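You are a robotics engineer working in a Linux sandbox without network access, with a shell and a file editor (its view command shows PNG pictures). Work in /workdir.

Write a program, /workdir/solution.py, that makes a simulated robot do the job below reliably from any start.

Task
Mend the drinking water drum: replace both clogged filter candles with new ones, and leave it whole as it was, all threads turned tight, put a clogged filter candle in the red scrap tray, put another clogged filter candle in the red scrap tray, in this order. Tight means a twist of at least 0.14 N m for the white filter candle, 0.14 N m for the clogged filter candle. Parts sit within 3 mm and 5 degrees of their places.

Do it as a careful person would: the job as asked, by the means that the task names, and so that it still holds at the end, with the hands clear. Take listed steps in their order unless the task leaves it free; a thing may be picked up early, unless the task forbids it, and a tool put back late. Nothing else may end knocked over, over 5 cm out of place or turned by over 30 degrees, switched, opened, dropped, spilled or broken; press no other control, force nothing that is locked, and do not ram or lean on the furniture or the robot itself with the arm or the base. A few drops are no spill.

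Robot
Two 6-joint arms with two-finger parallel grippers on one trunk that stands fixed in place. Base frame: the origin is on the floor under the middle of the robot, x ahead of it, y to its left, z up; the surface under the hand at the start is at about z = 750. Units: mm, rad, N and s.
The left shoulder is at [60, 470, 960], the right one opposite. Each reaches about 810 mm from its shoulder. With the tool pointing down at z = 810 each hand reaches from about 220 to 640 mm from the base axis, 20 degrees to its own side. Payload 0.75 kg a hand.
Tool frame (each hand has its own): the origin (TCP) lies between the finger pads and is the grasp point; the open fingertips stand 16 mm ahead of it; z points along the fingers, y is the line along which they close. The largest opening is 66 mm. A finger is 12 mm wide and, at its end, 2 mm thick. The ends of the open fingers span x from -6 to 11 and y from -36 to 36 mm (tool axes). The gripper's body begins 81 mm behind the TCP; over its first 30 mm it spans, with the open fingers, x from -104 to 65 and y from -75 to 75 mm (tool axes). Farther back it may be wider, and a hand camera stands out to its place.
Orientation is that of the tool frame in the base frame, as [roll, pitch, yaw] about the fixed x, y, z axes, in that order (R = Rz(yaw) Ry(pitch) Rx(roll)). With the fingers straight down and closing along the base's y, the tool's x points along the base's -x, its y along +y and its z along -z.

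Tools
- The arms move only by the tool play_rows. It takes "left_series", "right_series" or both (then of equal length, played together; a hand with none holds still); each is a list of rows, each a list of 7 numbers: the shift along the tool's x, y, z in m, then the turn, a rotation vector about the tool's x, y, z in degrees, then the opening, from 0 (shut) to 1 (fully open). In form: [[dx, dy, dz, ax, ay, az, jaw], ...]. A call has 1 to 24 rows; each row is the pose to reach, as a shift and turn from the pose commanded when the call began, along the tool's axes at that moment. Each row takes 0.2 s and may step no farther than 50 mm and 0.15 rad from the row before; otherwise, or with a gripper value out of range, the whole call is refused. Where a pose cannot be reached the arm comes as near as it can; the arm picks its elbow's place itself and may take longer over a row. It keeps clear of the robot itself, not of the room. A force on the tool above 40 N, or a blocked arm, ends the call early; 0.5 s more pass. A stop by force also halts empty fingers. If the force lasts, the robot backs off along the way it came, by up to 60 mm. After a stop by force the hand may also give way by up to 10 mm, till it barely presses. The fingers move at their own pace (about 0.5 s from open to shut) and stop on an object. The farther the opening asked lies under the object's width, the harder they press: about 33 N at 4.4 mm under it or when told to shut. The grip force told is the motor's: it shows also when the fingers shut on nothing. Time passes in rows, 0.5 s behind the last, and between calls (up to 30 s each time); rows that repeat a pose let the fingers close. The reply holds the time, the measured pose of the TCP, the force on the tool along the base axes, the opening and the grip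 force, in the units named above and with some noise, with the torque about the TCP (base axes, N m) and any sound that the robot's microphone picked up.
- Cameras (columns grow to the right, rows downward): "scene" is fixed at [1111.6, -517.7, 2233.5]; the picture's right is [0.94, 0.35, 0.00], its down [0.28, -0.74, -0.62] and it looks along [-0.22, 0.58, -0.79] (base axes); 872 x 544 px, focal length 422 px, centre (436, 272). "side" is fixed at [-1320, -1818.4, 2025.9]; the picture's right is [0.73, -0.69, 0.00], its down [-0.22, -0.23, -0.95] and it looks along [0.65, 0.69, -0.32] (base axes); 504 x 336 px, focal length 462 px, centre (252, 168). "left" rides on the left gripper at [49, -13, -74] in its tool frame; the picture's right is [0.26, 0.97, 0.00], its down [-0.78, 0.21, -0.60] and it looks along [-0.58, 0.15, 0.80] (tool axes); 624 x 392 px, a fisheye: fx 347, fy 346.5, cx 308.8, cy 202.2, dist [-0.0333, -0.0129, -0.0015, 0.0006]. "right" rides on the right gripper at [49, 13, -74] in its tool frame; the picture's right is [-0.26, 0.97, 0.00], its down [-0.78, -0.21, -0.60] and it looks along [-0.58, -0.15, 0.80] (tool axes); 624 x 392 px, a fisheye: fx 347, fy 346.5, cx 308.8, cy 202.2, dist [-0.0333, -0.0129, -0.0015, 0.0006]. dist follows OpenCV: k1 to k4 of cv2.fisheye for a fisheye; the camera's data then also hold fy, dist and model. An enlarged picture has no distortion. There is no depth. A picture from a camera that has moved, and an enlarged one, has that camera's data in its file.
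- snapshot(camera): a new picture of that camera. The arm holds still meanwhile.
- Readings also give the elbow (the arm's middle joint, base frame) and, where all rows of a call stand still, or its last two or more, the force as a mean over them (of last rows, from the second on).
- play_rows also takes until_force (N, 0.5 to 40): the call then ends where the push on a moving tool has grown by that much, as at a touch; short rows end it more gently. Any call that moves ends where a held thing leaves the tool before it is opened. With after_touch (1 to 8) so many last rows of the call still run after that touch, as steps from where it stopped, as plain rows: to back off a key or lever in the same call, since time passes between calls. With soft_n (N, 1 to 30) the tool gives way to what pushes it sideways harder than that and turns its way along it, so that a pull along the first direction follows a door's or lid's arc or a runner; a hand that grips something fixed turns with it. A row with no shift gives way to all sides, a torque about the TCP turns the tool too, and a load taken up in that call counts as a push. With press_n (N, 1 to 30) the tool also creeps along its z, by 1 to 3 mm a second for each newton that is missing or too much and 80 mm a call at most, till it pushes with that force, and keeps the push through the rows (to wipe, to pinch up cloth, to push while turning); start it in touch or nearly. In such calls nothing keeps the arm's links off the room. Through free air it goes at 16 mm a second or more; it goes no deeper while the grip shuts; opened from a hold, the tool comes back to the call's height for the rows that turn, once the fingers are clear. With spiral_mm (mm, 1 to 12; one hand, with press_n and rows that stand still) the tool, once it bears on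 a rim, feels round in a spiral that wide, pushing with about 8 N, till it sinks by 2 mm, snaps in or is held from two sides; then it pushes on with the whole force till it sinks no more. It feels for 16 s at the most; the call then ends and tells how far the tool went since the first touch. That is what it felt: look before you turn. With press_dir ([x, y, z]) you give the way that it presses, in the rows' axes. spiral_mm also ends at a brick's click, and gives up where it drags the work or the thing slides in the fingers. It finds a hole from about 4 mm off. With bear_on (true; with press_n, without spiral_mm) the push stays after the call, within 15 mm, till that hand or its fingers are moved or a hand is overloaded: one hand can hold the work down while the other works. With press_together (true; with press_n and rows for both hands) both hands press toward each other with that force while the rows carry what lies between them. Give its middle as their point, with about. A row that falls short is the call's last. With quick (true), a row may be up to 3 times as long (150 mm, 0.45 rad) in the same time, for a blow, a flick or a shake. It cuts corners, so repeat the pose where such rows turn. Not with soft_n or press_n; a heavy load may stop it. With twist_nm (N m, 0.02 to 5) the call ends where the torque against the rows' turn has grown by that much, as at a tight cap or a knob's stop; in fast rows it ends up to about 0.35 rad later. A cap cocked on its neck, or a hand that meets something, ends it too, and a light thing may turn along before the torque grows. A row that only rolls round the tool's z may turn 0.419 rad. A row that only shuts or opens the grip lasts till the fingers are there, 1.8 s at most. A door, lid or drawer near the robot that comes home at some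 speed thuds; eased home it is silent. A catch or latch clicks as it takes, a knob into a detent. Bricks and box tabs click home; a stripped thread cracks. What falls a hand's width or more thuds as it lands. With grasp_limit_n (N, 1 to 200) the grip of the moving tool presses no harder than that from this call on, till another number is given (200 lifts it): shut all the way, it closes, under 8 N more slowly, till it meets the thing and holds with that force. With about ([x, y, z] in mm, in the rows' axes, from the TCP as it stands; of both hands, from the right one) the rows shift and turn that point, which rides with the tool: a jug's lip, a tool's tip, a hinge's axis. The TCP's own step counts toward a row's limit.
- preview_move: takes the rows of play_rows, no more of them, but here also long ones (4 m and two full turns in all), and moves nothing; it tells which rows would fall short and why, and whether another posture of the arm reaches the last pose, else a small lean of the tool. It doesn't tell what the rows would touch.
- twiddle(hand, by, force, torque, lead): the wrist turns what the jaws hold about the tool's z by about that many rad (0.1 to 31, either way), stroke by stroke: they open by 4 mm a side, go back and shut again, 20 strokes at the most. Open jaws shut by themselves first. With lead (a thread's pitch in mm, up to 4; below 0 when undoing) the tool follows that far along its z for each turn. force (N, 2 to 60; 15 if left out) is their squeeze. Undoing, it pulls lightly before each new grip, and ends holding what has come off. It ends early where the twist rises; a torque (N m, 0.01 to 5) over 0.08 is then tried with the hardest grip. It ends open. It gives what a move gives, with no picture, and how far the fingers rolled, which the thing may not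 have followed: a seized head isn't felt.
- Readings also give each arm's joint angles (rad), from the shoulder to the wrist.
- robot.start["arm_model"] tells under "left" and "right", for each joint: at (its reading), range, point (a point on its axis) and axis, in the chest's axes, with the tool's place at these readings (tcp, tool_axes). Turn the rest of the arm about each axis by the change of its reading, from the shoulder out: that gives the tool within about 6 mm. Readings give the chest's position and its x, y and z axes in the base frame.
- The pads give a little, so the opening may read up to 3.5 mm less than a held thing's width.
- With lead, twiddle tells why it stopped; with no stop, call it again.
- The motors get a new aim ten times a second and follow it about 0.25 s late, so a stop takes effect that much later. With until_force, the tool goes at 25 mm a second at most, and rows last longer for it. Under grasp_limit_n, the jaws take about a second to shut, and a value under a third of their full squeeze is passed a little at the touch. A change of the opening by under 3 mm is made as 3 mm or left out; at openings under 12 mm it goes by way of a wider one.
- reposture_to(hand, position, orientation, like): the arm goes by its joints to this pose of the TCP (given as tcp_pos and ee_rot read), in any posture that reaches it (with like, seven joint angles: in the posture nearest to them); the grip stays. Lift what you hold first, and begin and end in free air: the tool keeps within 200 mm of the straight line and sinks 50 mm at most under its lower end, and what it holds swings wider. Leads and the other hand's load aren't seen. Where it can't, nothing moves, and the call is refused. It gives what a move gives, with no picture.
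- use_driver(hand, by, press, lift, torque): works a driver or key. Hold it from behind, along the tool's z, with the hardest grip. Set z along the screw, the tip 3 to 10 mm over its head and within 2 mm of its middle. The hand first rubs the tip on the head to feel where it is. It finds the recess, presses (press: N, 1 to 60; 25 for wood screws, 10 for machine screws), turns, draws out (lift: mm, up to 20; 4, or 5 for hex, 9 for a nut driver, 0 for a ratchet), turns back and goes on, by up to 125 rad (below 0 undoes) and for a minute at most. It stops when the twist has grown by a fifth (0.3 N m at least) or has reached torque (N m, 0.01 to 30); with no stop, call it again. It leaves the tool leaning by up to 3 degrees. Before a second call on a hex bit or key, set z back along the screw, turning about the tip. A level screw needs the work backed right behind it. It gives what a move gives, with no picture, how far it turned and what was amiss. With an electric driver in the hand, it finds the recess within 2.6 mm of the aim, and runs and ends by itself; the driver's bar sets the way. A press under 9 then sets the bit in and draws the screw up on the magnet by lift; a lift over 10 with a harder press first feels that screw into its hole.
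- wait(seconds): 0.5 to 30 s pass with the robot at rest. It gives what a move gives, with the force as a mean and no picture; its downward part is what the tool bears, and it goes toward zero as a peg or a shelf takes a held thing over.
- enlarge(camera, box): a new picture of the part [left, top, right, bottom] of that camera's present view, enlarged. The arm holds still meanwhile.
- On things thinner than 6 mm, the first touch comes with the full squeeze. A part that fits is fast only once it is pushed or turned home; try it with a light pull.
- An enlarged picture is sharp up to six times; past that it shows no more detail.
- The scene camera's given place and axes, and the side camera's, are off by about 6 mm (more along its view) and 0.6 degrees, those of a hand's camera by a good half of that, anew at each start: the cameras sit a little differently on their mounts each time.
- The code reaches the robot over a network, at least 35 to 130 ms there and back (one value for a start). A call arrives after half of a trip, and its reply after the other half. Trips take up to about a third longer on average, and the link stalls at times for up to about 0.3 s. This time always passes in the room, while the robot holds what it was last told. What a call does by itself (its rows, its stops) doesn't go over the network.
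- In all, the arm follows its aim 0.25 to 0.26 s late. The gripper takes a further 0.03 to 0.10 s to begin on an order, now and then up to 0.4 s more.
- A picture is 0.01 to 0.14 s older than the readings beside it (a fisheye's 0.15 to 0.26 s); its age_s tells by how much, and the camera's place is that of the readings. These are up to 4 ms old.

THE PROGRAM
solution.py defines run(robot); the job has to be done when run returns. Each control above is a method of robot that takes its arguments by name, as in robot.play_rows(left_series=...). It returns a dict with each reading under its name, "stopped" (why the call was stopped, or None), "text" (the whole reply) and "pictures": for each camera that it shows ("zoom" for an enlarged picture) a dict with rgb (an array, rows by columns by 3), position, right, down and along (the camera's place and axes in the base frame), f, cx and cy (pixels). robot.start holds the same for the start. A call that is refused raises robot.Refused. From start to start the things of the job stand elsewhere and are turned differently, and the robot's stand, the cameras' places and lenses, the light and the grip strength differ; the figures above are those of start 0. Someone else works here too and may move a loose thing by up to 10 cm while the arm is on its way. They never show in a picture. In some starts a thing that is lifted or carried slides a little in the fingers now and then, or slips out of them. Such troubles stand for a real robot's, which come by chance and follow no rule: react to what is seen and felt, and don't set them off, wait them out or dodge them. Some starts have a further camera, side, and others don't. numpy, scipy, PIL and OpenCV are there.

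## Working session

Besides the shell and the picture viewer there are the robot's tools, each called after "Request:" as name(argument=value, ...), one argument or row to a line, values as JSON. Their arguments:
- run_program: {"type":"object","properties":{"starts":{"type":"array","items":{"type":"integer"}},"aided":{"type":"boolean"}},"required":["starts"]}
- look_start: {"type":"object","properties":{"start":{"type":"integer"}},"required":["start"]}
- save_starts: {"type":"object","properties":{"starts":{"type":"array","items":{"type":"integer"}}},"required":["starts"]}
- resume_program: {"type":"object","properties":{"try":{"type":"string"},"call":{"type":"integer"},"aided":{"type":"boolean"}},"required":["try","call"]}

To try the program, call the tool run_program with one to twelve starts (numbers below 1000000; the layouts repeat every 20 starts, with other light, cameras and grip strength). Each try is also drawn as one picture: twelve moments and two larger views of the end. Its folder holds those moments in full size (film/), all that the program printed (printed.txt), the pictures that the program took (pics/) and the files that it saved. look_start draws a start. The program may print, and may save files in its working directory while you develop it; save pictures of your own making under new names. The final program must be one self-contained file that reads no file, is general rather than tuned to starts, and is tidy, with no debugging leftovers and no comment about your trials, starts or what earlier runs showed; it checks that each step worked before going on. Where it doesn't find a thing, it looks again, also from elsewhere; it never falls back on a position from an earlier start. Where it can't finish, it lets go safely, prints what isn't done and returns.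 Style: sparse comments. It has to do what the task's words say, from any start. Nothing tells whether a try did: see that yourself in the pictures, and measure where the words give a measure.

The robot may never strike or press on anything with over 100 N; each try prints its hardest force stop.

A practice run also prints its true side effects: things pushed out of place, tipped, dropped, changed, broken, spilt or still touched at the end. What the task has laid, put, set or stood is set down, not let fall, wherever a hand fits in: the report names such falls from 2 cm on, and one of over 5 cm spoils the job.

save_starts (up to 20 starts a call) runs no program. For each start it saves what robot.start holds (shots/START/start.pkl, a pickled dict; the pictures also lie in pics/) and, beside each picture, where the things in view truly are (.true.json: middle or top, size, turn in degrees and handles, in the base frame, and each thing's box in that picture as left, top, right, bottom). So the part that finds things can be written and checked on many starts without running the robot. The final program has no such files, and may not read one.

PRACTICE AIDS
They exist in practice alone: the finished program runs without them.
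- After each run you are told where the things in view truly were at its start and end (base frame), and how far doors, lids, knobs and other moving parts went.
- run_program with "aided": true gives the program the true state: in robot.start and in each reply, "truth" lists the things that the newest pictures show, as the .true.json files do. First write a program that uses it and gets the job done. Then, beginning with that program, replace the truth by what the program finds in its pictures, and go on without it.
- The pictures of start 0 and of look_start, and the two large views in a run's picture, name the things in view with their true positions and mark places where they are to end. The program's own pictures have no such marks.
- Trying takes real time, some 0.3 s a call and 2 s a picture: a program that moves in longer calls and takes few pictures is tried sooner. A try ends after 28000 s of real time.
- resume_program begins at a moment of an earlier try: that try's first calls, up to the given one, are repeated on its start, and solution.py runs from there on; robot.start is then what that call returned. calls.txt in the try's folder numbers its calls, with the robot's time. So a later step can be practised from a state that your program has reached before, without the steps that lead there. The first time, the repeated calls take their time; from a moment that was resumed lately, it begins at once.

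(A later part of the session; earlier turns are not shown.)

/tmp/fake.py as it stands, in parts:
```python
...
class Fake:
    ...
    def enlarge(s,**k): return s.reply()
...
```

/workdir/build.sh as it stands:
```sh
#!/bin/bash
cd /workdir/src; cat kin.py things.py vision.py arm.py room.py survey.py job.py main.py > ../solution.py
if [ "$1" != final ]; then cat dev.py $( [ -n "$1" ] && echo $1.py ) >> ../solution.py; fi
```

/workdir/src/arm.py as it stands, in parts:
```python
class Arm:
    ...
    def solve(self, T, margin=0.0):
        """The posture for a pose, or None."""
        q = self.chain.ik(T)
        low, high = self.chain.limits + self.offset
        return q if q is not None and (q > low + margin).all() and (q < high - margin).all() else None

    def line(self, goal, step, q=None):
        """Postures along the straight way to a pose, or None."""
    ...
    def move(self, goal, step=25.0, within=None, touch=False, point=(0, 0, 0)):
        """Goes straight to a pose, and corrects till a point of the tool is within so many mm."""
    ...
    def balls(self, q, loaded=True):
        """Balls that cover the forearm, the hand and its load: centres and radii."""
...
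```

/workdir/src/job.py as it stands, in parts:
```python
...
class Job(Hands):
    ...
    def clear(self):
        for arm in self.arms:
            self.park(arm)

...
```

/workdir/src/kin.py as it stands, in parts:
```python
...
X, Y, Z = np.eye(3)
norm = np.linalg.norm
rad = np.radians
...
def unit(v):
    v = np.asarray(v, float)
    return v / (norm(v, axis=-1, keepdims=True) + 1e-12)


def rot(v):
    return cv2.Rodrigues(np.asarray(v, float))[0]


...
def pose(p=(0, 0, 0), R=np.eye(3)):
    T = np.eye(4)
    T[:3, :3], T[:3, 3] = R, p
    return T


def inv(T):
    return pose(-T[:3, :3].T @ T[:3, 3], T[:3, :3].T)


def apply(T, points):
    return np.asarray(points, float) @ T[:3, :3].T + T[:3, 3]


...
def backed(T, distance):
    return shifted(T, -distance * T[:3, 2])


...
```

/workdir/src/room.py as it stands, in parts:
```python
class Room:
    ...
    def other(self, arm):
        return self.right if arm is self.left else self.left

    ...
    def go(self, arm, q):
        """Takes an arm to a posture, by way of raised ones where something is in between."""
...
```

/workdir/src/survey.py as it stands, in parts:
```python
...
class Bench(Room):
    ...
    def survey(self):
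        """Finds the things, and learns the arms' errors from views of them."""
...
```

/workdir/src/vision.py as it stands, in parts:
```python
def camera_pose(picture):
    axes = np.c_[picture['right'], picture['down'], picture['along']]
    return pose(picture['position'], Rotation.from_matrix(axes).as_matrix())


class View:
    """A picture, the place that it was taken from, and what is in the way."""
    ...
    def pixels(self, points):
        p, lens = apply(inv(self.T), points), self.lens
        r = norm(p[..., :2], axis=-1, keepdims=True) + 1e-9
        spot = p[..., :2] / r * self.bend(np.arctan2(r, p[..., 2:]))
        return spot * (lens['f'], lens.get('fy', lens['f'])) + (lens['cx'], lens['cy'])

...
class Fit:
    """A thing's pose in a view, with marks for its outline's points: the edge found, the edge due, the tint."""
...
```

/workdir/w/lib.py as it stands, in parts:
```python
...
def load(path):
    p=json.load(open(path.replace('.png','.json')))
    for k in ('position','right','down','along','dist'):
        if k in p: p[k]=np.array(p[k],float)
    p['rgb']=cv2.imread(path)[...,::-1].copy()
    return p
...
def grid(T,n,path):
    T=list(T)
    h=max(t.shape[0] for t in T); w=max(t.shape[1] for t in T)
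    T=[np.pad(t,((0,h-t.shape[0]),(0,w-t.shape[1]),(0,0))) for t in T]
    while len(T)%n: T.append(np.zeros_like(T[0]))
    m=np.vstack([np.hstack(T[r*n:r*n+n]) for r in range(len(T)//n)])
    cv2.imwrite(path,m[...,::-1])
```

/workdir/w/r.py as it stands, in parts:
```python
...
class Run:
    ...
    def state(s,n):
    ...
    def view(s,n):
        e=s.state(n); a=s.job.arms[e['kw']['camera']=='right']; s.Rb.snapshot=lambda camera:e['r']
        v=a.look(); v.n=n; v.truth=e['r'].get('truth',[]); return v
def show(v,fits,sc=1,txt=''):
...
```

View /workdir/runs/022_start78/film.png

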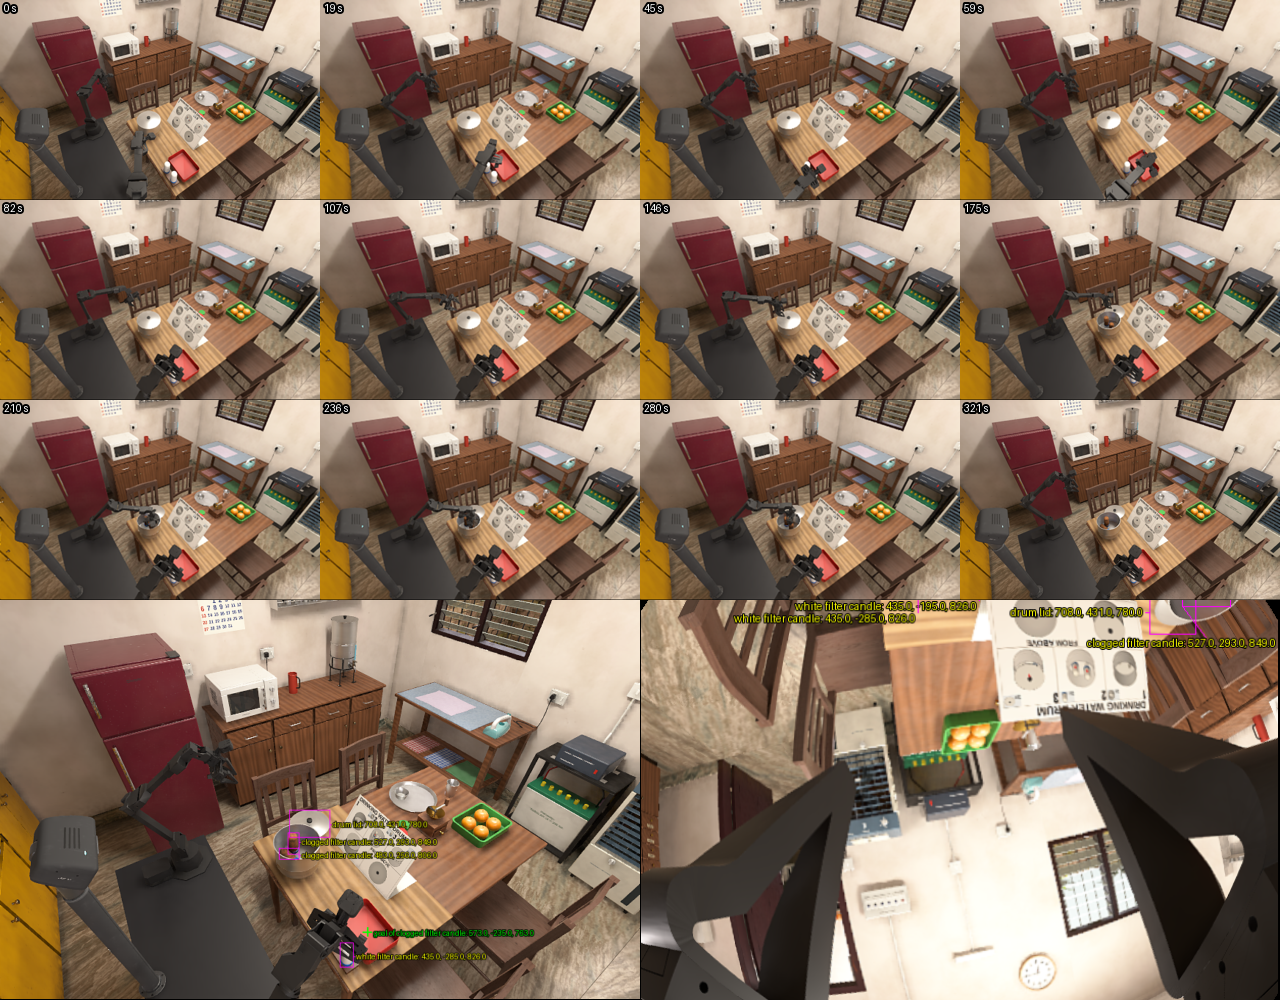

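```bash
cd /workdir; ls w | tr '\n' ' '; cat src/m10.py
```

```text
a.pkl a.txt a1.py a2.py a3.py b.pkl b.txt big.py cal.pkl drift.py err0.pkl err1.pkl err10.pkl err11.pkl err12.pkl err19.pkl err2.pkl err4.pkl err5.pkl err7.pkl err8.pkl err9.pkl f0.out f10.out fa.txt fake.py fake2.py fake_0.txt fake_1.txt fake_10.txt fake_11.txt fake_12.txt fake_14.txt fake_15.txt fake_19.txt fake_19a.txt fake_19b.txt fake_19c.txt fake_19d.txt fake_19e.txt fake_19f.txt fake_2.txt fake_3.txt fake_5.txt fake_6.txt fake_7.txt fb.txt g.py l.sh lane.py lane2.py lib.py log.pkl log.txt mont.py o.png o1.png o2.png o_005_start2.png o_005_start8.png r.py scenes0.png scenes1.png t.sh t1.py t10.py t11.py t12.py t13.py t14.py t15.py t16.py t17.py t18.py t19.py t2.py t20.py t21.py t22.py t23.py t24.py t25.py t26.py t27.py t3.py t30.py t31.py t32.py t33.py t34.py t35.py t36.py t4.py t40.py t41.py t42.py t43.py t44.py t45.py t46.py t47.py t5.py t50.py t51.py t52.py t53.py t6.py t60.py t60a.txt t60b.txt t61.py t7.py t8.py t9.py v.py _lay_aside=Job.lay_aside
_rng={}
def _drop(s,candle,size):
    rng=_rng.setdefault('r',np.random.default_rng(int(abs(s.robot.start['left_tcp_pos'][0])*100)))
    arm=s.left; off=rng.uniform(*size)*heading(rng.uniform(0,6.28)); say('   DROP',off.round(1))
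    q,poses=s.way_in(0,inv(arm.hold),(155,52),[arm.raw[5]])
    arm.move(shifted(poses[1],off),step=15,within=2); s.see(arm,s.drum,candle)
    arm.grip(0.87); arm.width=0; s.check_loads()
def lay_aside(s,candle):
    n=DEV.get('drops',0)
    if n==0: DEV['drops']=1; _drop(s,candle,(0,2))
    if n==1:
        s.fetch(s.left,candle); DEV['drops']=2; s.failures=0
        if s.left.hold[2,2]>0.99 and norm((s.left.T[:3,3]-s.drum.p)[:2])<100: _drop(s,candle,(5,22))
    _lay_aside(s,candle)
    s.clear(); raise RuntimeError('test over')
Job.lay_aside=lay_aside
```

```bash
cd /workdir/w; sed -n '541,560p' ../runs/022_start77/log.txt | cut -c1-300; sed -n '215,235p' ../runs/022_start78/log.txt | cut -c1-300; sed -n '548,556p' ../runs/022_start75/log.txt | cut -c1-300; sed -n '520,528p' ../runs/022_start80/log.txt | cut -c1-300; cat t50.py
```

```text
     plan [ 0.44  0.23  1.41 -0.    1.75 -0.26] [ 401.  311. 1025.] [-0.22  0.11 -0.97]
#401 t714.6 go.anchor l 0 [415.3, 305.2, 1100.5] q [0.41 0.1  1.31 0.04 1.7  1.28] F [2.9, -0.6, 1.6] tw 0.01 w 57.8
#402 t719.0 look_at.go l 19 [403.5, 309.5, 1021.5] q [ 0.42  0.24  1.41  0.03  1.74 -0.29] F [1.7, -0.5, 2.9] tw -0.05 w 57.8
#403 SNAP l seek.look_at drum[605,433,780]y-89t0 whit[335,-195,826]y-90t0 whit[417,202,849]y-4t0 clog[381,243,806]y-48t92 clog[414,45,783]y154t92 DRUM[420,252,838]y-93t0
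     find clogged1 0.79/79 [378.  241.8 806.9] tilt 89.6 err [-3.  -1.2  0.9]
     track clogged1 0.79/79 [378.  241.7 806.8] tilt 89.6 err [-3.  -1.3  0.8] moved [-0.  -0.  -0.1] 
     gauge [15.  21.7]
#404 t725.4 park.go l 15 [330.3, 379.8, 1283.9] q [ 0.29 -0.48  1.41  0.04  1.49 -0.  ] F [3.6, -1.3, 0.6] tw -0.01 w 57.8
!! TROUBLE neither hand can take the clogged candle ['lay_aside', 'fetch', 'fetch']
== lay_aside ['clogged1'] try 1 t725.4
!! TROUBLE neither hand can take the clogged candle ['lay_aside', 'fetch', 'fetch']
== lay_aside ['clogged1'] try 2 t725.4
!! TROUBLE neither hand can take the clogged candle ['lay_aside', 'fetch', 'fetch']
== lay_aside ['clogged1'] try 3 t725.4
!! TROUBLE neither hand can take the clogged candle ['lay_aside', 'fetch', 'fetch']
== lay_aside ['clogged1'] try 4 t725.4
!! TROUBLE neither hand can take the clogged candle ['lay_aside', 'fetch', 'fetch']
== lay_aside ['clogged1'] try 5 t725.4
!! TROUBLE neither hand can take the clogged candle ['lay_aside', 'fetch', 'fetch']
== lay_aside ['clogged1'] try 6 t725.4
     plan [ 0.54  0.31  1.31  0.    1.52 -0.26] [ 446.  242. 1013.] [ 0. -0. -1.]
#150 t310.7 go.anchor l 0 [490.4, 215.9, 1123.5] q [ 0.56  0.41  0.8  -0.06  1.71  1.22] F [5.3, -4.0, 6.4] tw -0.04 w 57.0
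#151 t315.0 look_at.go l 18 [444.9, 243.6, 1013.2] q [ 0.55  0.3   1.32 -0.04  1.52 -0.27] F [16.6, -9.8, 4.5] tw -0.04 w 57.0
#152 SNAP l seek.look_at drum[708,431,780]y-94t0 whit[435,-195,826]y-90t0 whit[435,-285,826]y-90t0 clog[527,293,849]y-93t0 clog[483,256,806]y10t92 DRUM[524,243,838]y-93t0
     find clogged0 0.67/84 [486.  258.  805.3] tilt 88.2 err [ 3.   2.  -0.7]
     track clogged0 0.66/84 [486.  258.  805.1] tilt 87.8 err [ 3.   2.  -0.9] moved [ 0.1  0.  -0.2] 
     gauge [27.1 17.1]
#153 t321.3 park.go l 16 [335.1, 392.0, 1280.7] q [ 0.32 -0.47  1.4  -0.06  1.51  0.01] F [5.4, -3.0, 4.3] tw 0.02 w 57.0
!! TROUBLE neither hand can take the clogged candle ['lay_aside', 'fetch', 'fetch']
== lay_aside ['clogged0'] try 1 t321.3
!! TROUBLE neither hand can take the clogged candle ['lay_aside', 'fetch', 'fetch']
== lay_aside ['clogged0'] try 2 t321.3
!! TROUBLE neither hand can take the clogged candle ['lay_aside', 'fetch', 'fetch']
== lay_aside ['clogged0'] try 3 t321.3
!! TROUBLE neither hand can take the clogged candle ['lay_aside', 'fetch', 'fetch']
== lay_aside ['clogged0'] try 4 t321.3
!! TROUBLE neither hand can take the clogged candle ['lay_aside', 'fetch', 'fetch']
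== lay_aside ['clogged0'] try 5 t321.3
!! TROUBLE neither hand can take the clogged candle ['lay_aside', 'fetch', 'fetch']
== lay_aside ['clogged0'] try 6 t321.3
!! TROUBLE neither hand can take the clogged candle ['lay_aside', 'fetch', 'fetch']
     plan [0.42 0.48 1.04 0.32 1.74 0.58] [ 461.  222. 1024.] [-0.24 -0.23 -0.94]
#410 t710.9 go.anchor l 0 [469.1, 202.3, 1056.1] q [ 0.58  0.43  0.97 -0.01  1.67  1.28] F [-10.2, 7.7, -7.9] tw -0.02 w 57.0
#411 t713.5 look_at.go l 10 [459.9, 227.9, 1009.0] q [0.41 0.5  1.06 0.31 1.75 0.63] F [-4.0, 1.1, 1.5] tw -0.0 w 57.0
#412 SNAP l seek.look_at drum[656,330,780]y-90t0 whit[385,-295,826]y-90t0 whit[480,95,849]y29t0 clog[480,195,856]y59t0 clog[460,-38,783]y120t92 DRUM[480,145,838]y-90t0
     find clogged1 None
     plan [0.53 0.54 0.92 0.24 1.73 1.11] [ 462.  181. 1025.] [-0.17 -0.18 -0.97]
#413 t718.8 look_at.go l 9 [465.6, 184.1, 1024.0] q [0.52 0.54 0.92 0.23 1.73 1.17] F [-20.1, 12.6, -8.4] tw 0.08 w 57.0
#414 SNAP l seek.look_at drum[656,330,780]y-90t0 whit[385,-295,826]y-90t0 whit[480,95,849]y29t0 clog[480,195,856]y59t0 clog[460,-38,783]y120t92 DRUM[480,145,838]y-90t0 filt[796,-56,892]y-90t0
     find clogged1 0.61/71 [479.6 188.9 856.5] tilt 0.2 err [-0.4 -6.1  0.5]
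     plan [ 0.4   0.24  1.4  -0.    1.75 -0.26] [ 409.  323. 1024.] [-0.22  0.1  -0.97]
#380 t684.5 go.anchor l 0 [425.3, 316.9, 1116.1] q [ 0.4   0.13  1.22 -0.01  1.77  1.29] F [1.4, -1.0, 1.5] tw -0.03 w 57.6
#381 t688.9 look_at.go l 19 [412.2, 321.5, 1020.1] q [ 0.41  0.26  1.39 -0.02  1.75 -0.3 ] F [0.0, -0.1, 4.8] tw -0.02 w 57.6
#382 SNAP l seek.look_at drum[606,434,780]y-91t0 whit[335,-195,826]y-90t0 whit[432,216,849]y8t0 clog[421,335,852]y59t22 clog[409,47,783]y155t92 DRUM[432,266,838]y-90t0
     find clogged1 0.70/73 [418.8 335.6 853.3] tilt 21.9 err [-2.2  0.6  1.3]
     track clogged1 0.70/73 [418.8 335.6 853.1] tilt 22.0 err [-2.2  0.6  1.1] moved [ 0.   0.  -0.2] 
     gauge [3.6 8.7]
#383 t695.0 park.go l 15 [336.4, 384.5, 1278.9] q [ 0.3  -0.47  1.41 -0.01  1.5  -0.02] F [3.0, -2.5, 2.7] tw 0.05 w 57.6
     plan [ 0.48  0.15  1.72 -0.21  1.36  2.41] [ 411.  349. 1046.] [ 0.02  0.22 -0.98]
from r import *
name=sys.argv[1]; R=Run(name); T=[]
for n in map(int,sys.argv[2:]):
    v=R.view(n); fits=[]
    for e in R.EV:
        if e['n']==n and e['T'] is not None:
            f=Fit(v,R.T[e['tag']],e['T']); f.support=e['support']; fits.append(f)
    T.append(show(v,fits))
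grid(T,3,'o.png')
```

```bash
cd /workdir/w; cat > t62.py <<'EOF'
from r import *
T=[]
for name,n in (('022_start77',403),('022_start78',152)):
    R=Run(name); v=R.view(n); fits=[]
    for e in R.EV:
        if e['n']==n and e['T'] is not None:
            f=Fit(v,R.T[e['tag']],e['T']); f.support=e['support']; fits.append(f); print(name,inv(R.job.drum.T)@e['T'])
    T.append(show(v,fits[:1],1.5))
grid(T,2,'o.png')
EOF
python t62.py; cat lib.py | head -40; cat fake.py
```

```text
022_start77 [[  0.     0.68   0.73 -57.01]
 [ -0.     0.73  -0.68  81.05]
 [ -1.     0.     0.01  47.47]
 [  0.     0.     0.     1.  ]]
022_start77 [[  0.     0.68   0.73 -57.  ]
 [ -0.     0.73  -0.68  81.07]
 [ -1.     0.     0.01  47.37]
 [  0.     0.     0.     1.  ]]
022_start78 [[ 0.03  0.26 -0.96 72.56]
 [ 0.01 -0.97 -0.26 60.38]
 [-1.   -0.   -0.03 48.32]
 [ 0.    0.    0.    1.  ]]
022_start78 [[ 0.04  0.26 -0.96 72.54]
 [ 0.01 -0.97 -0.26 60.36]
 [-1.   -0.   -0.04 48.53]
 [ 0.    0.    0.    1.  ]]
import pickle, numpy as np, cv2, json,sys,glob
def load(path):
    p=json.load(open(path.replace('.png','.json')))
    for k in ('position','right','down','along','dist'):
        if k in p: p[k]=np.array(p[k],float)
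    p['rgb']=cv2.imread(path)[...,::-1].copy()
    return p
def proj(p,X):
    d=np.asarray(X,float)-p['position']
    x,y,z=d@p['right'],d@p['down'],d@p['along']
    if p.get('model')=='fisheye':
        r=np.hypot(x,y)+1e-9; th=np.arctan2(r,z); k=p['dist']
        td=th*(1+k[0]*th**2+k[1]*th**4+k[2]*th**6+k[3]*th**8)
        return np.stack([p['cx']+p['f']*td*x/r,p['cy']+p['fy']*td*y/r],-1)
    return np.stack([p['cx']+p['f']*x/z,p['cy']+p['f']*y/z],-1)
def circ(c,r,n=90):
    a=np.linspace(0,2*np.pi,n)
    return np.asarray(c,float)+r*np.stack([np.cos(a),np.sin(a),0*a],-1)
def draw(im,uv,col=(0,255,0),s=1):
    cv2.polylines(im,[np.round(((uv+0.5)*s-0.5)*16).astype(np.int32)],False,col,1,cv2.LINE_AA,4)
def grid(T,n,path):
    T=list(T)
    h=max(t.shape[0] for t in T); w=max(t.shape[1] for t in T)
    T=[np.pad(t,((0,h-t.shape[0]),(0,w-t.shape[1]),(0,0))) for t in T]
    while len(T)%n: T.append(np.zeros_like(T[0]))
    m=np.vstack([np.hstack(T[r*n:r*n+n]) for r in range(len(T)//n)])
    cv2.imwrite(path,m[...,::-1])
# kinematic stand-in with made-up vision: python fake.py START [slip_at_call]; log in w/fake_START.txt
import pickle,numpy as np,json,glob,sys,os
n=int(sys.argv[1]); os.environ['DEVLOG']=f'/workdir/w/fake_{n}{os.environ.get("TAG","")}.txt'
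exec(open('/workdir/solution.py').read())
opt=dict(a.split('=') for a in sys.argv[2:])
class Fake:
    class Refused(Exception): pass
    def __init__(s):
        s.start=pickle.load(open(f'/workdir/shots/{n}/start.pkl','rb')); s.t=0; s.n=0
        D=[o for f in glob.glob(f'/workdir/shots/{n}/pics/*scene.true.json') for o in json.load(open(f))['things'] if o['name']=='drum lid'][0]['centre']; D=np.r_[D[:2],759.]
        s.W=dict(lid=pose(D+150*Z),drum=pose(D,rot(np.pi/2*Z)),tray=pose(D+[43,-485,0]),new0=pose(D+[-95,-535,131],downward(0)),new1=pose(D+[-95,-445,131],downward(0)))
        s.sock={'clogged0':[0,0.],'clogged1':[1,0.]}; s.sync()
        s.c={k:Chain(s.start,k) for k in ('left','right')}; s.q={k:np.array(s.start[k+'_joint angles'])[s.c[k].live] for k in s.c}; s.w=dict(left=66,right=66); s.h={}; s.tw=0; s.least=(99,)
    def sync(s):
        for c,(k,u) in s.sock.items(): s.W[c]=s.W['drum']@pose((100*k-50,0,153.5+min(u,8*np.pi)/2/np.pi*1.75),downward(0))
    def reply(s,stopped=None):
        s.n+=1
        if str(s.n) in opt:
            what=opt[str(s.n)].split(',')
            if what[0]=='slip':
                for k,(c,_) in list(s.h.items()):
                    if c not in s.sock:
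                        p=s.W[c][:3,3]; del s.h[k]; s.w[k]=0; s.W[c]=pose((p[0],p[1],759)) if c=='lid' else Candle.at((p[0]+float(what[1]),p[1]+float(what[2]),784),float(what[3]),np.pi/2); say('FAKE slip',c)
            elif what[0]=='lean':
                for k,(c,_) in list(s.h.items()):
                    kk=int(what[1]); del s.h[k]; s.w[k]=0; s.sock.pop(c,None); say('FAKE lean',c)
                    if float(what[3])==0: s.sock[c]=[kk,8*np.pi]; s.sync()
                    else: s.W[c]=s.W['drum']@backed(pose((100*kk-50,0,30),downward(rad(float(what[2])),-rad(float(what[3])))),127)
            else: s.W[what[0]]=shifted(s.W[what[0]],[float(what[1]),float(what[2]),0]); s.sync(); say('FAKE moved',what)
        r=dict(stopped=stopped,text='',t=round(s.t,1),truth=[],pictures={})
        for k in s.c:
            q=np.zeros(7); q[s.c[k].live]=s.q[k]
            r.update({k+'_joint angles':list(q),k+'_tcp_pos':list(s.c[k].fk(s.q[k])[:3,3].round(1).tolist()),k+'_ee_rot':Rotation.from_matrix(s.c[k].fk(s.q[k])[:3,:3]).as_euler('xyz'),k+'_force':[0,0,0],k+'_ft_torque':[0,0,s.tw],k+'_gripper_width':s.w[k]})
        return r
    def to(s,k,q):
        q0=s.q[k]; s.q[k]=q; T=s.c[k].fk(q); s.tw=0
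        j=DEV['job']; a=j.arms[k=='right']; g=j.gaps(a,[q+a.offset],[] if j.calibrated else j.furniture).min()
        if g<-7: say('FAKE close',k,round(g))
        if k in s.h:
            c,H=s.h[k]
            if c in s.sock:
                kk,u=s.sock[c]; d=(T@H)[:3,3]-s.W[c][:3,3]
                if u>8*np.pi and d[2]>6: del s.sock[c]
                else:
                    if abs(q-q0)[:5].max()<1e-4:
                        s.sock[c][1]=max(0,u+q[5]-q0[5])
                        if s.sock[c][1]==0: s.tw=.45
                    elif norm(d[:2])>3.9: s.W['drum']=shifted(s.W['drum'],d*[1,1,0])
                    s.sync(); return
            s.W[c]=T@H
            if c=='lid':
                floor=909 if norm((s.W[c]-s.W['drum'])[:2,3])<100 else 759; s.W[c][2,3]=max(s.W[c][2,3],floor)
            elif c[:3]=='new':
                for kk in (0,1):
                    d=apply(inv(s.W['drum'])@s.W[c],127*Z)-[100*kk-50,0,26.5]
                    if norm(d[:2])<3 and d[2]<7: s.sock[c]=[kk,8*np.pi]; s.sync(); s.h[k]=c,inv(T)@s.W[c]
    def play_rows(s,left_series=None,right_series=None,**kw):
        k='left' if left_series else 'right'; rows=left_series or right_series; T0=s.c[k].fk(s.q[k]); last=np.eye(4); assert len(rows)<=24; s.t+=0.6
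        for r in rows:
            D=pose(np.array(r[:3])*1000,rot(np.radians(r[3:6]))); d=gap(last,D); last=D; s.t+=.2
            assert norm(d[:3])<=50 and norm(d[3:])<=(0.419 if norm(d[:5])<1e-6 else 0.15),d
            s.to(k,s.c[k].ik(T0@D))
            if s.tw and 'twist_nm' in kw: return s.reply('twist')
        jaw=rows[-1][6]; T=s.c[k].fk(s.q[k])
        if jaw>.5: s.w[k]=66*jaw; s.h.pop(k,None)
        elif s.w[k]>50:
            s.w[k]=0
            for c,W in s.W.items():
                p=apply(inv(W),T[:3,3])
                if c=='lid' and norm(p-37*Z)<15 or c[-1] in '01' and norm(p[:2])<9 and 10<p[2]<100: s.h[k]=c,inv(T)@W; s.w[k]=31 if c=='lid' else 45
        return s.reply()
    def reposture_to(s,hand,position,orientation,like):
        q=np.array(like)[s.c[hand].live]; s.t+=0.8+abs(q-s.q[hand]).max()/1.4
        for v in np.linspace(s.q[hand],q,6)[1:]: s.to(hand,v)
        return s.reply()
    def snapshot(s,camera):
        p=dict(s.start['pictures'][camera]); c=s.c[camera]
        T=s.c[camera].fk(s.q[camera])@inv(c.fk(np.array(s.start[camera+'_joint angles'])[c.live]))@camera_pose(p)
        p.update(position=T[:3,3],right=T[:3,0],down=T[:3,1],along=T[:3,2]); return dict(s.reply(),pictures={camera:p})
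F=Fake(); DEV['most']=int(opt.get('most',9))
def match(v,t,T,spread):
    W=F.W[tag(t)]
    if isinstance(t,(Lid,Candle)): W=W@pose(R=rot(bearing(W[:3,:2].T@T[:3,0])*Z))
    P,S,tints=v.outline(t,W); d=gap(T@pose(t.MIDDLE),W@pose(t.MIDDLE))
    if len(P)<20 or abs(d/np.diag(spread)).max()>5: return Fit(v,t,T)
    N=S/np.sum(S**2,1,keepdims=True); J=np.c_[N,np.cross(P-apply(W,t.MIDDLE),N)]
    if isinstance(t,(Lid,Candle)): pass
    return Fit(v,t,W,J.T@J*.3,np.c_[np.full(len(P),.8),np.ones(len(P)),tints])
View.match=match; View.scan=lambda v,t,g,radius=40:[F.W[tag(t)] if isinstance(t,(Candle,Drum)) else pose(F.W[tag(t)][:3,3],t.resting()[:3,:3])]; View.blobs=lambda *a:[]
Candle.admits=lambda s,f:f.share(BLUE)>.3; Candle.has_colour=lambda *a:True
_init=Arm.__init__
def init(s,*a): _init(s,*a); s.lag*=0
Arm.__init__=init; Arm.SLACK=Arm.SLACK*0; Arm.STIFFNESS=1e5
run(F)
print(n,'t',round(F.t),'calls',F.n,F.sock,{k:apply(inv(F.W['drum' if k=='lid' else 'tray'])@F.W[k],60*Z).round().tolist() for k in ('lid','clogged0','clogged1')})
```

View /workdir/w/o.png

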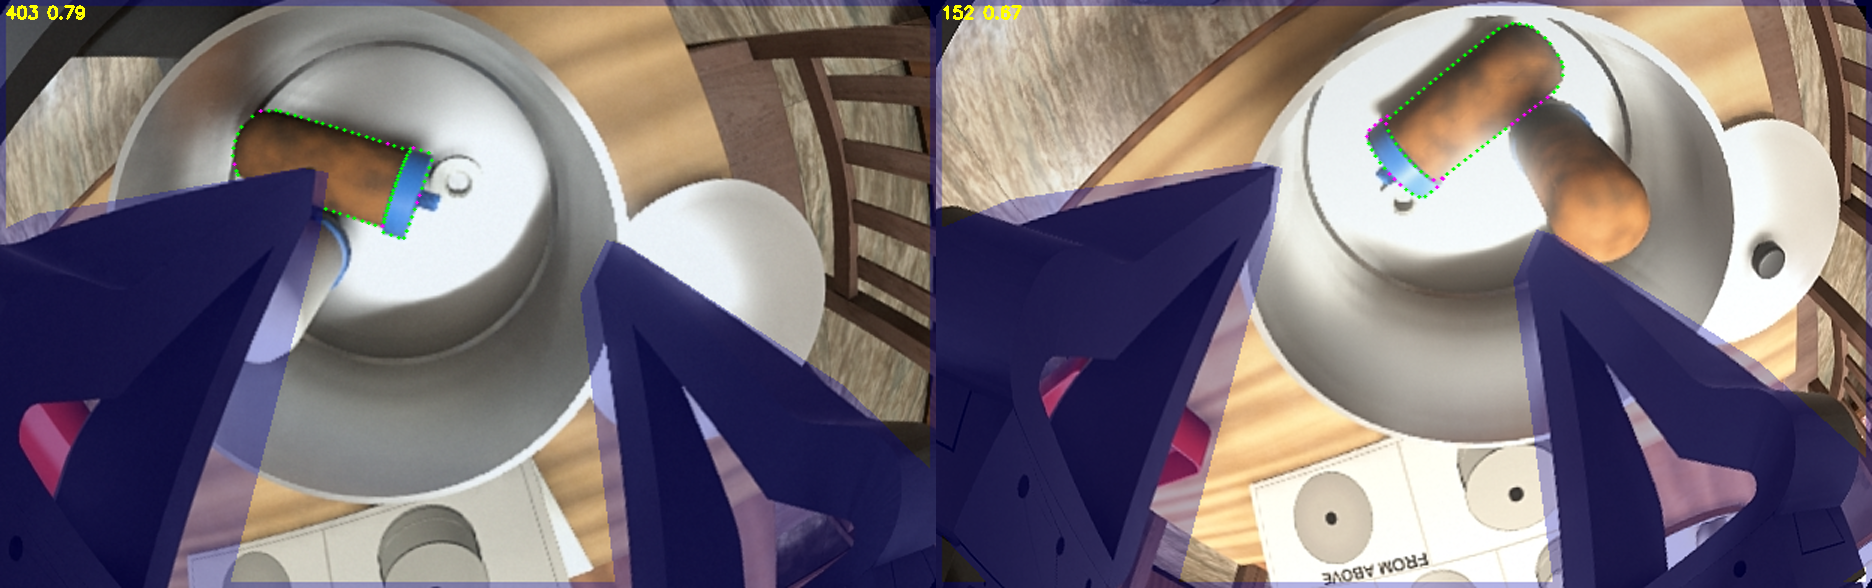

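```bash
cd /workdir/w; cat > t63.py <<'EOF'
from r import *
R=Run('022_start79'); T=[]
ns=[e['n'] for e in R.LOG if e['name']=='snapshot' and 'hand_over' in e['who']]
print(ns)
for n in ns[:6]:
    v=R.view(n); o=R.job.other(v.arm); im=cv2.resize(v.lens['rgb'],None,fx=1.5,fy=1.5)
    C,r=o.balls(o.q,False)
    for c,rr in zip(C,r):
        d=norm(c-v.eye); u=v.pixels(c)
        cv2.circle(im,tuple(np.rint(u*1.5).astype(int)),int(1.5*v.lens['f']*np.arcsin(min(1,rr/d))),(0,255,0),1)
    T.append(im)
grid(T,2,'o.png')
EOF
python t63.py
```

```text
[141, 144, 146, 185, 188, 190, 381, 385, 387, 423, 426, 428]
```

View /workdir/w/o.png

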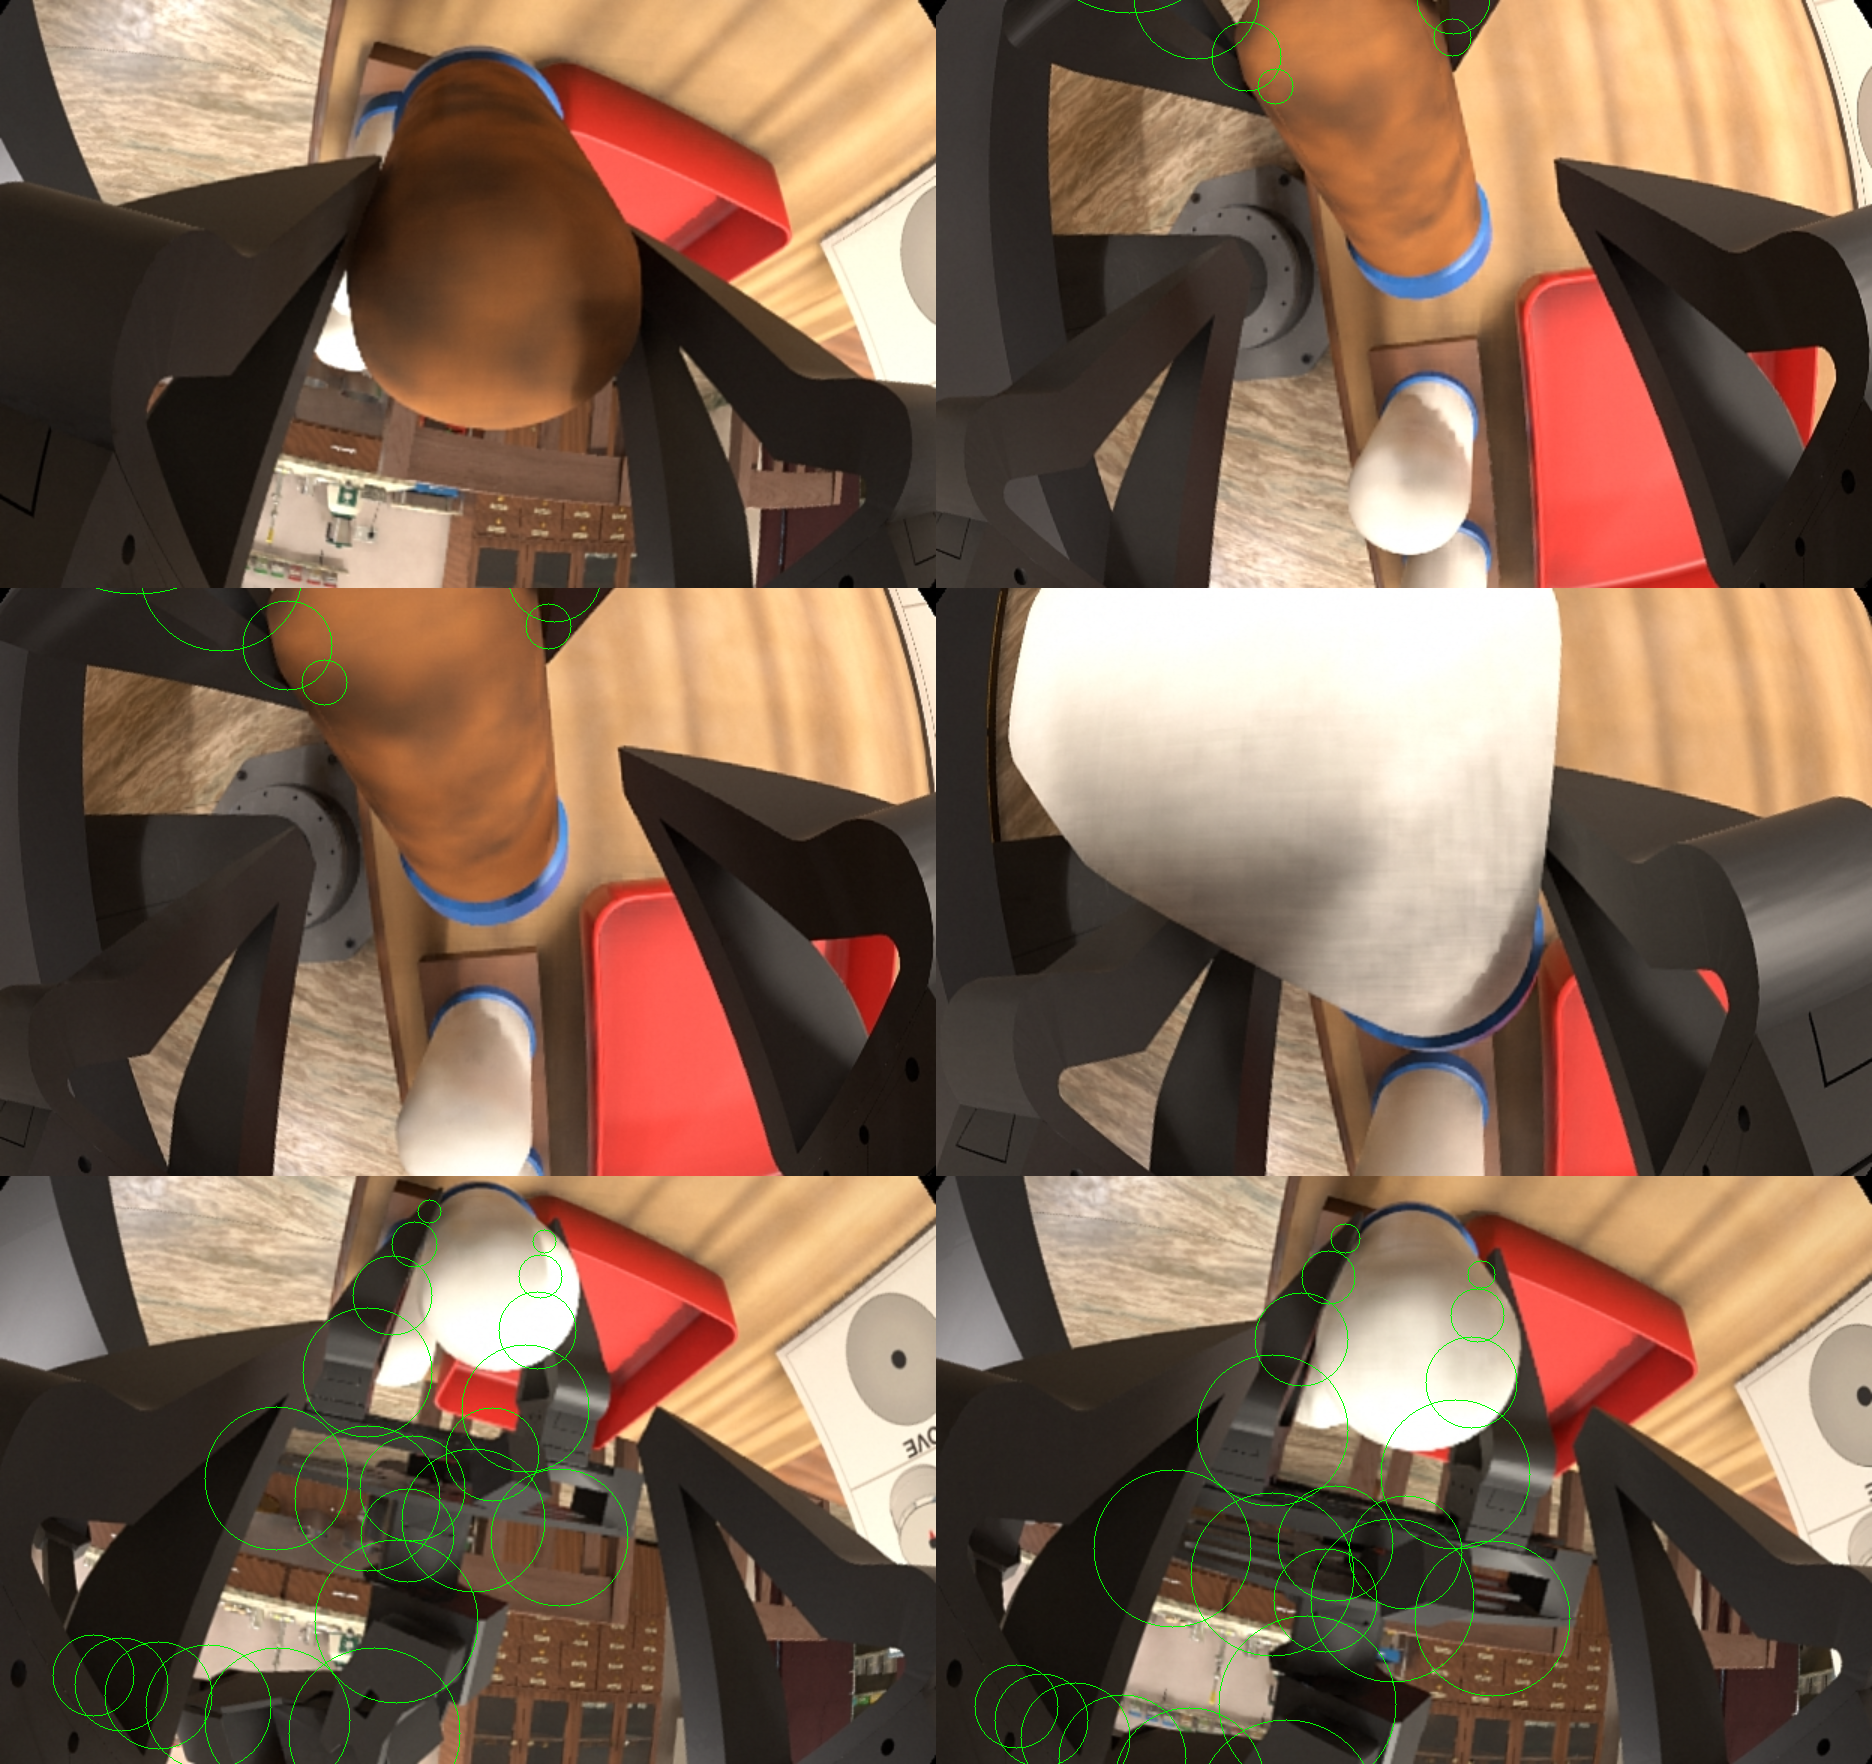

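```bash
cd /workdir; cat > src/m11.py <<'EOF'
def plain_run(robot):
    job=Job(robot); job.survey(); job.clear(); arm=job.left; out=[]
    pic=robot.start['pictures']['scene']; V=View(pic,camera_pose(pic))
    p=np.array([520,200,1150.]); ray=unit(p-V.eye); z=unit(-Z-(-Z@ray)*ray)
    for a in rad([-135,-90,-45,0,45,90,135,170]):
        x=np.cross(ray,z); R=np.c_[x,np.cross(z,x),z]
        q=arm.solve(pose(p,R)); q[5]=a if False else q[5]
        T=pose(p,R@rot(a*Z)); q=arm.solve(T)
        if q is None: continue
        job.go(arm,q); arm.move(T,within=3)
        u=V.pixels(backed(arm.T,80)[:3,3]); h=46
        r=robot.enlarge(camera='scene',box=[int(u[0]-h),int(u[1]-h),int(u[0]+h),int(u[1]+h)])
        out.append((arm.T,r['pictures']['zoom']))
    pickle.dump(out,open('hand.pkl','wb'))
EOF
./build.sh m11; cd w; python - <<'EOF'
from r import *
R=Run('022_start79'); j=R.job; arm=j.left
pic=R.start['pictures']['scene']; V=View(pic,camera_pose(pic))
p=np.array([520,200,1150.]); ray=unit(p-V.eye); z=unit(-Z-(-Z@ray)*ray); x=np.cross(ray,z); Rm=np.c_[x,np.cross(z,x),z]
print(V.eye,z)
for a in rad([-135,-90,-45,0,45,90,135,170]): print(arm.solve(pose(p,Rm@rot(a*Z))))
EOF
```

```text
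[1634.  -554.6 1946.4] [ 0.42 -0.29 -0.86]
[ 0.52  0.31  0.95  0.04  1.35 -2.43]
None
[0.52 0.31 0.95 0.04 1.35 2.28]
[0.52 0.31 0.95 0.04 1.35 1.49]
[0.52 0.31 0.95 0.04 1.35 0.71]
[ 0.52  0.31  0.95  0.04  1.35 -0.08]
[ 0.52  0.31  0.95  0.04  1.35 -0.86]
[ 0.52  0.31  0.95  0.04  1.35 -1.47]
```

Request:
run_program(
  starts=[79,6],
  aided=true,
)

```text
start 79: the program ran to its end; ended at 174 s after 64 calls; force stops 0; side effects: none; picture: runs/023_start79/film.png
truly, at the start (base frame, mm): drum lid middle [530.0, 350.0, 930.0], turned -90.0 degrees; white filter candle middle [435.0, -95.0, 826.0], turned -90.0 degrees; white filter candle middle [435.0, -185.0, 826.0], turned -90.0 degrees; scrap top [573.0, -135.0, 763.0], turned -90.0 degrees; filter drum middle [530.0, 350.0, 838.0], turned -90.0 degrees; red scrap tray middle [573.0, -135.0, 786.0], turned -90.0 degrees
truly, at the end (base frame, mm): drum lid middle [530.0, 350.0, 930.0], turned -90.0 degrees; white filter candle middle [435.0, -95.0, 826.0], turned -90.0 degrees; white filter candle middle [435.0, -185.0, 826.0], turned -90.0 degrees; scrap top [573.0, -135.0, 763.0], turned -90.0 degrees; filter drum middle [530.0, 350.0, 838.0], turned -90.0 degrees; filter board middle [665.0, 150.0, 762.0], turned -90.0 degrees

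start 6: the program ran to its end; ended at 152 s after 55 calls; force stops 0; side effects: none; picture: runs/023_start6/film.png
truly, at the start (base frame, mm): drum lid middle [430.0, 200.0, 930.0], turned -90.0 degrees; white filter candle middle [335.0, -245.0, 826.0], turned -90.0 degrees; white filter candle middle [335.0, -335.0, 826.0], turned -90.0 degrees; scrap top [473.0, -285.0, 763.0], turned -90.0 degrees; filter drum middle [430.0, 200.0, 838.0], turned -90.0 degrees; filter board middle [565.0, 0.0, 762.0], turned -90.0 degrees; red scrap tray middle [473.0, -285.0, 786.0], turned -90.0 degrees
truly, at the end (base frame, mm): drum lid middle [430.0, 200.0, 930.0], turned -90.0 degrees; white filter candle middle [335.0, -245.0, 826.0], turned -90.0 degrees; white filter candle middle [335.0, -335.0, 826.0], turned -90.0 degrees; scrap top [473.0, -285.0, 763.0], turned -90.0 degrees
 "solution.py", line 1725, in run
    try: plain_run(Spy(robot))
         ~~~~~~~~~^^^^^^^^^^^^
  File "solution.py", line 1737, in plain_run
    q=arm.solve(pose(p,R)); q[5]=a if False else q[5]
                                                 ~^^^
TypeError: 'NoneType' object is not subscriptable
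```

```bash
cd /workdir/w; cat > t64.py <<'EOF'
from r import *
D=pickle.load(open('../runs/023_start79/hand.pkl','rb')); T=[]
R=Run('023_start79'); R.state(len(R.LOG)); arm=R.job.left
for Tt,p in D:
    V=View(p,camera_pose(p)); loc=inv(Tt)[:3,:3]@unit(Tt[:3,3]-V.eye); print(loc,p['rgb'].shape,p['f'],norm(Tt[:3,3]-V.eye))
    # resample on the plane through the tool's axis facing the camera
    e=unit(np.cross(loc,Z)); s=2.4
    a,b=np.meshgrid(np.arange(-130,130,1/s),np.arange(-200,50,1/s))
    P=apply(Tt,a[...,None]*e+b[...,None]*Z); im=cv2.remap(p['rgb'],V.pixels(P).astype(np.float32),None,cv2.INTER_CUBIC)
    im=(255*(im/255.)**0.55).astype(np.uint8)
    for g in range(-120,130,20): cv2.line(im,(int((g+130)*s),0),(int((g+130)*s),8),(255,0,0)); cv2.putText(im,str(g),(int((g+130)*s)-12,20),0,.35,(255,0,0))
    for g in range(-200,50,20): cv2.line(im,(0,int((g+200)*s)),(8,int((g+200)*s)),(255,0,0)); cv2.putText(im,str(g),(10,int((g+200)*s)+3),0,.35,(255,0,0))
    q=arm.solve(Tt); C,r=arm.balls(q,False); C=apply(inv(Tt),C)
    for c,rr in zip(C[:-6],r): cv2.circle(im,(int((c@e+130)*s),int((c[2]+200)*s)),int(rr*s),(0,255,0),1)
    cv2.putText(im,str(e.round(2)),(40,590),0,.6,(255,0,0),2); T.append(im)
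grid(T,3,'o.png')
EOF
python t64.py
```

```text
[-0.7  -0.71 -0.01] (544, 872, 3) 2386.1 1562.7189440550771
[-0.71  0.71  0.  ] (544, 872, 3) 2386.1 1563.0151740400652
[-0.    1.    0.01] (544, 872, 3) 2386.1 1563.9502631936557
[ 0.71  0.71 -0.  ] (544, 872, 3) 2386.1 1563.6815006743832
[ 1.  0. -0.] (544, 872, 3) 2386.1 1563.0350285049842
[ 0.7  -0.71 -0.01] (544, 872, 3) 2386.1 1562.0097165311815
[ 0.18 -0.98 -0.  ] (544, 872, 3) 2386.1 1562.8015073487654
```

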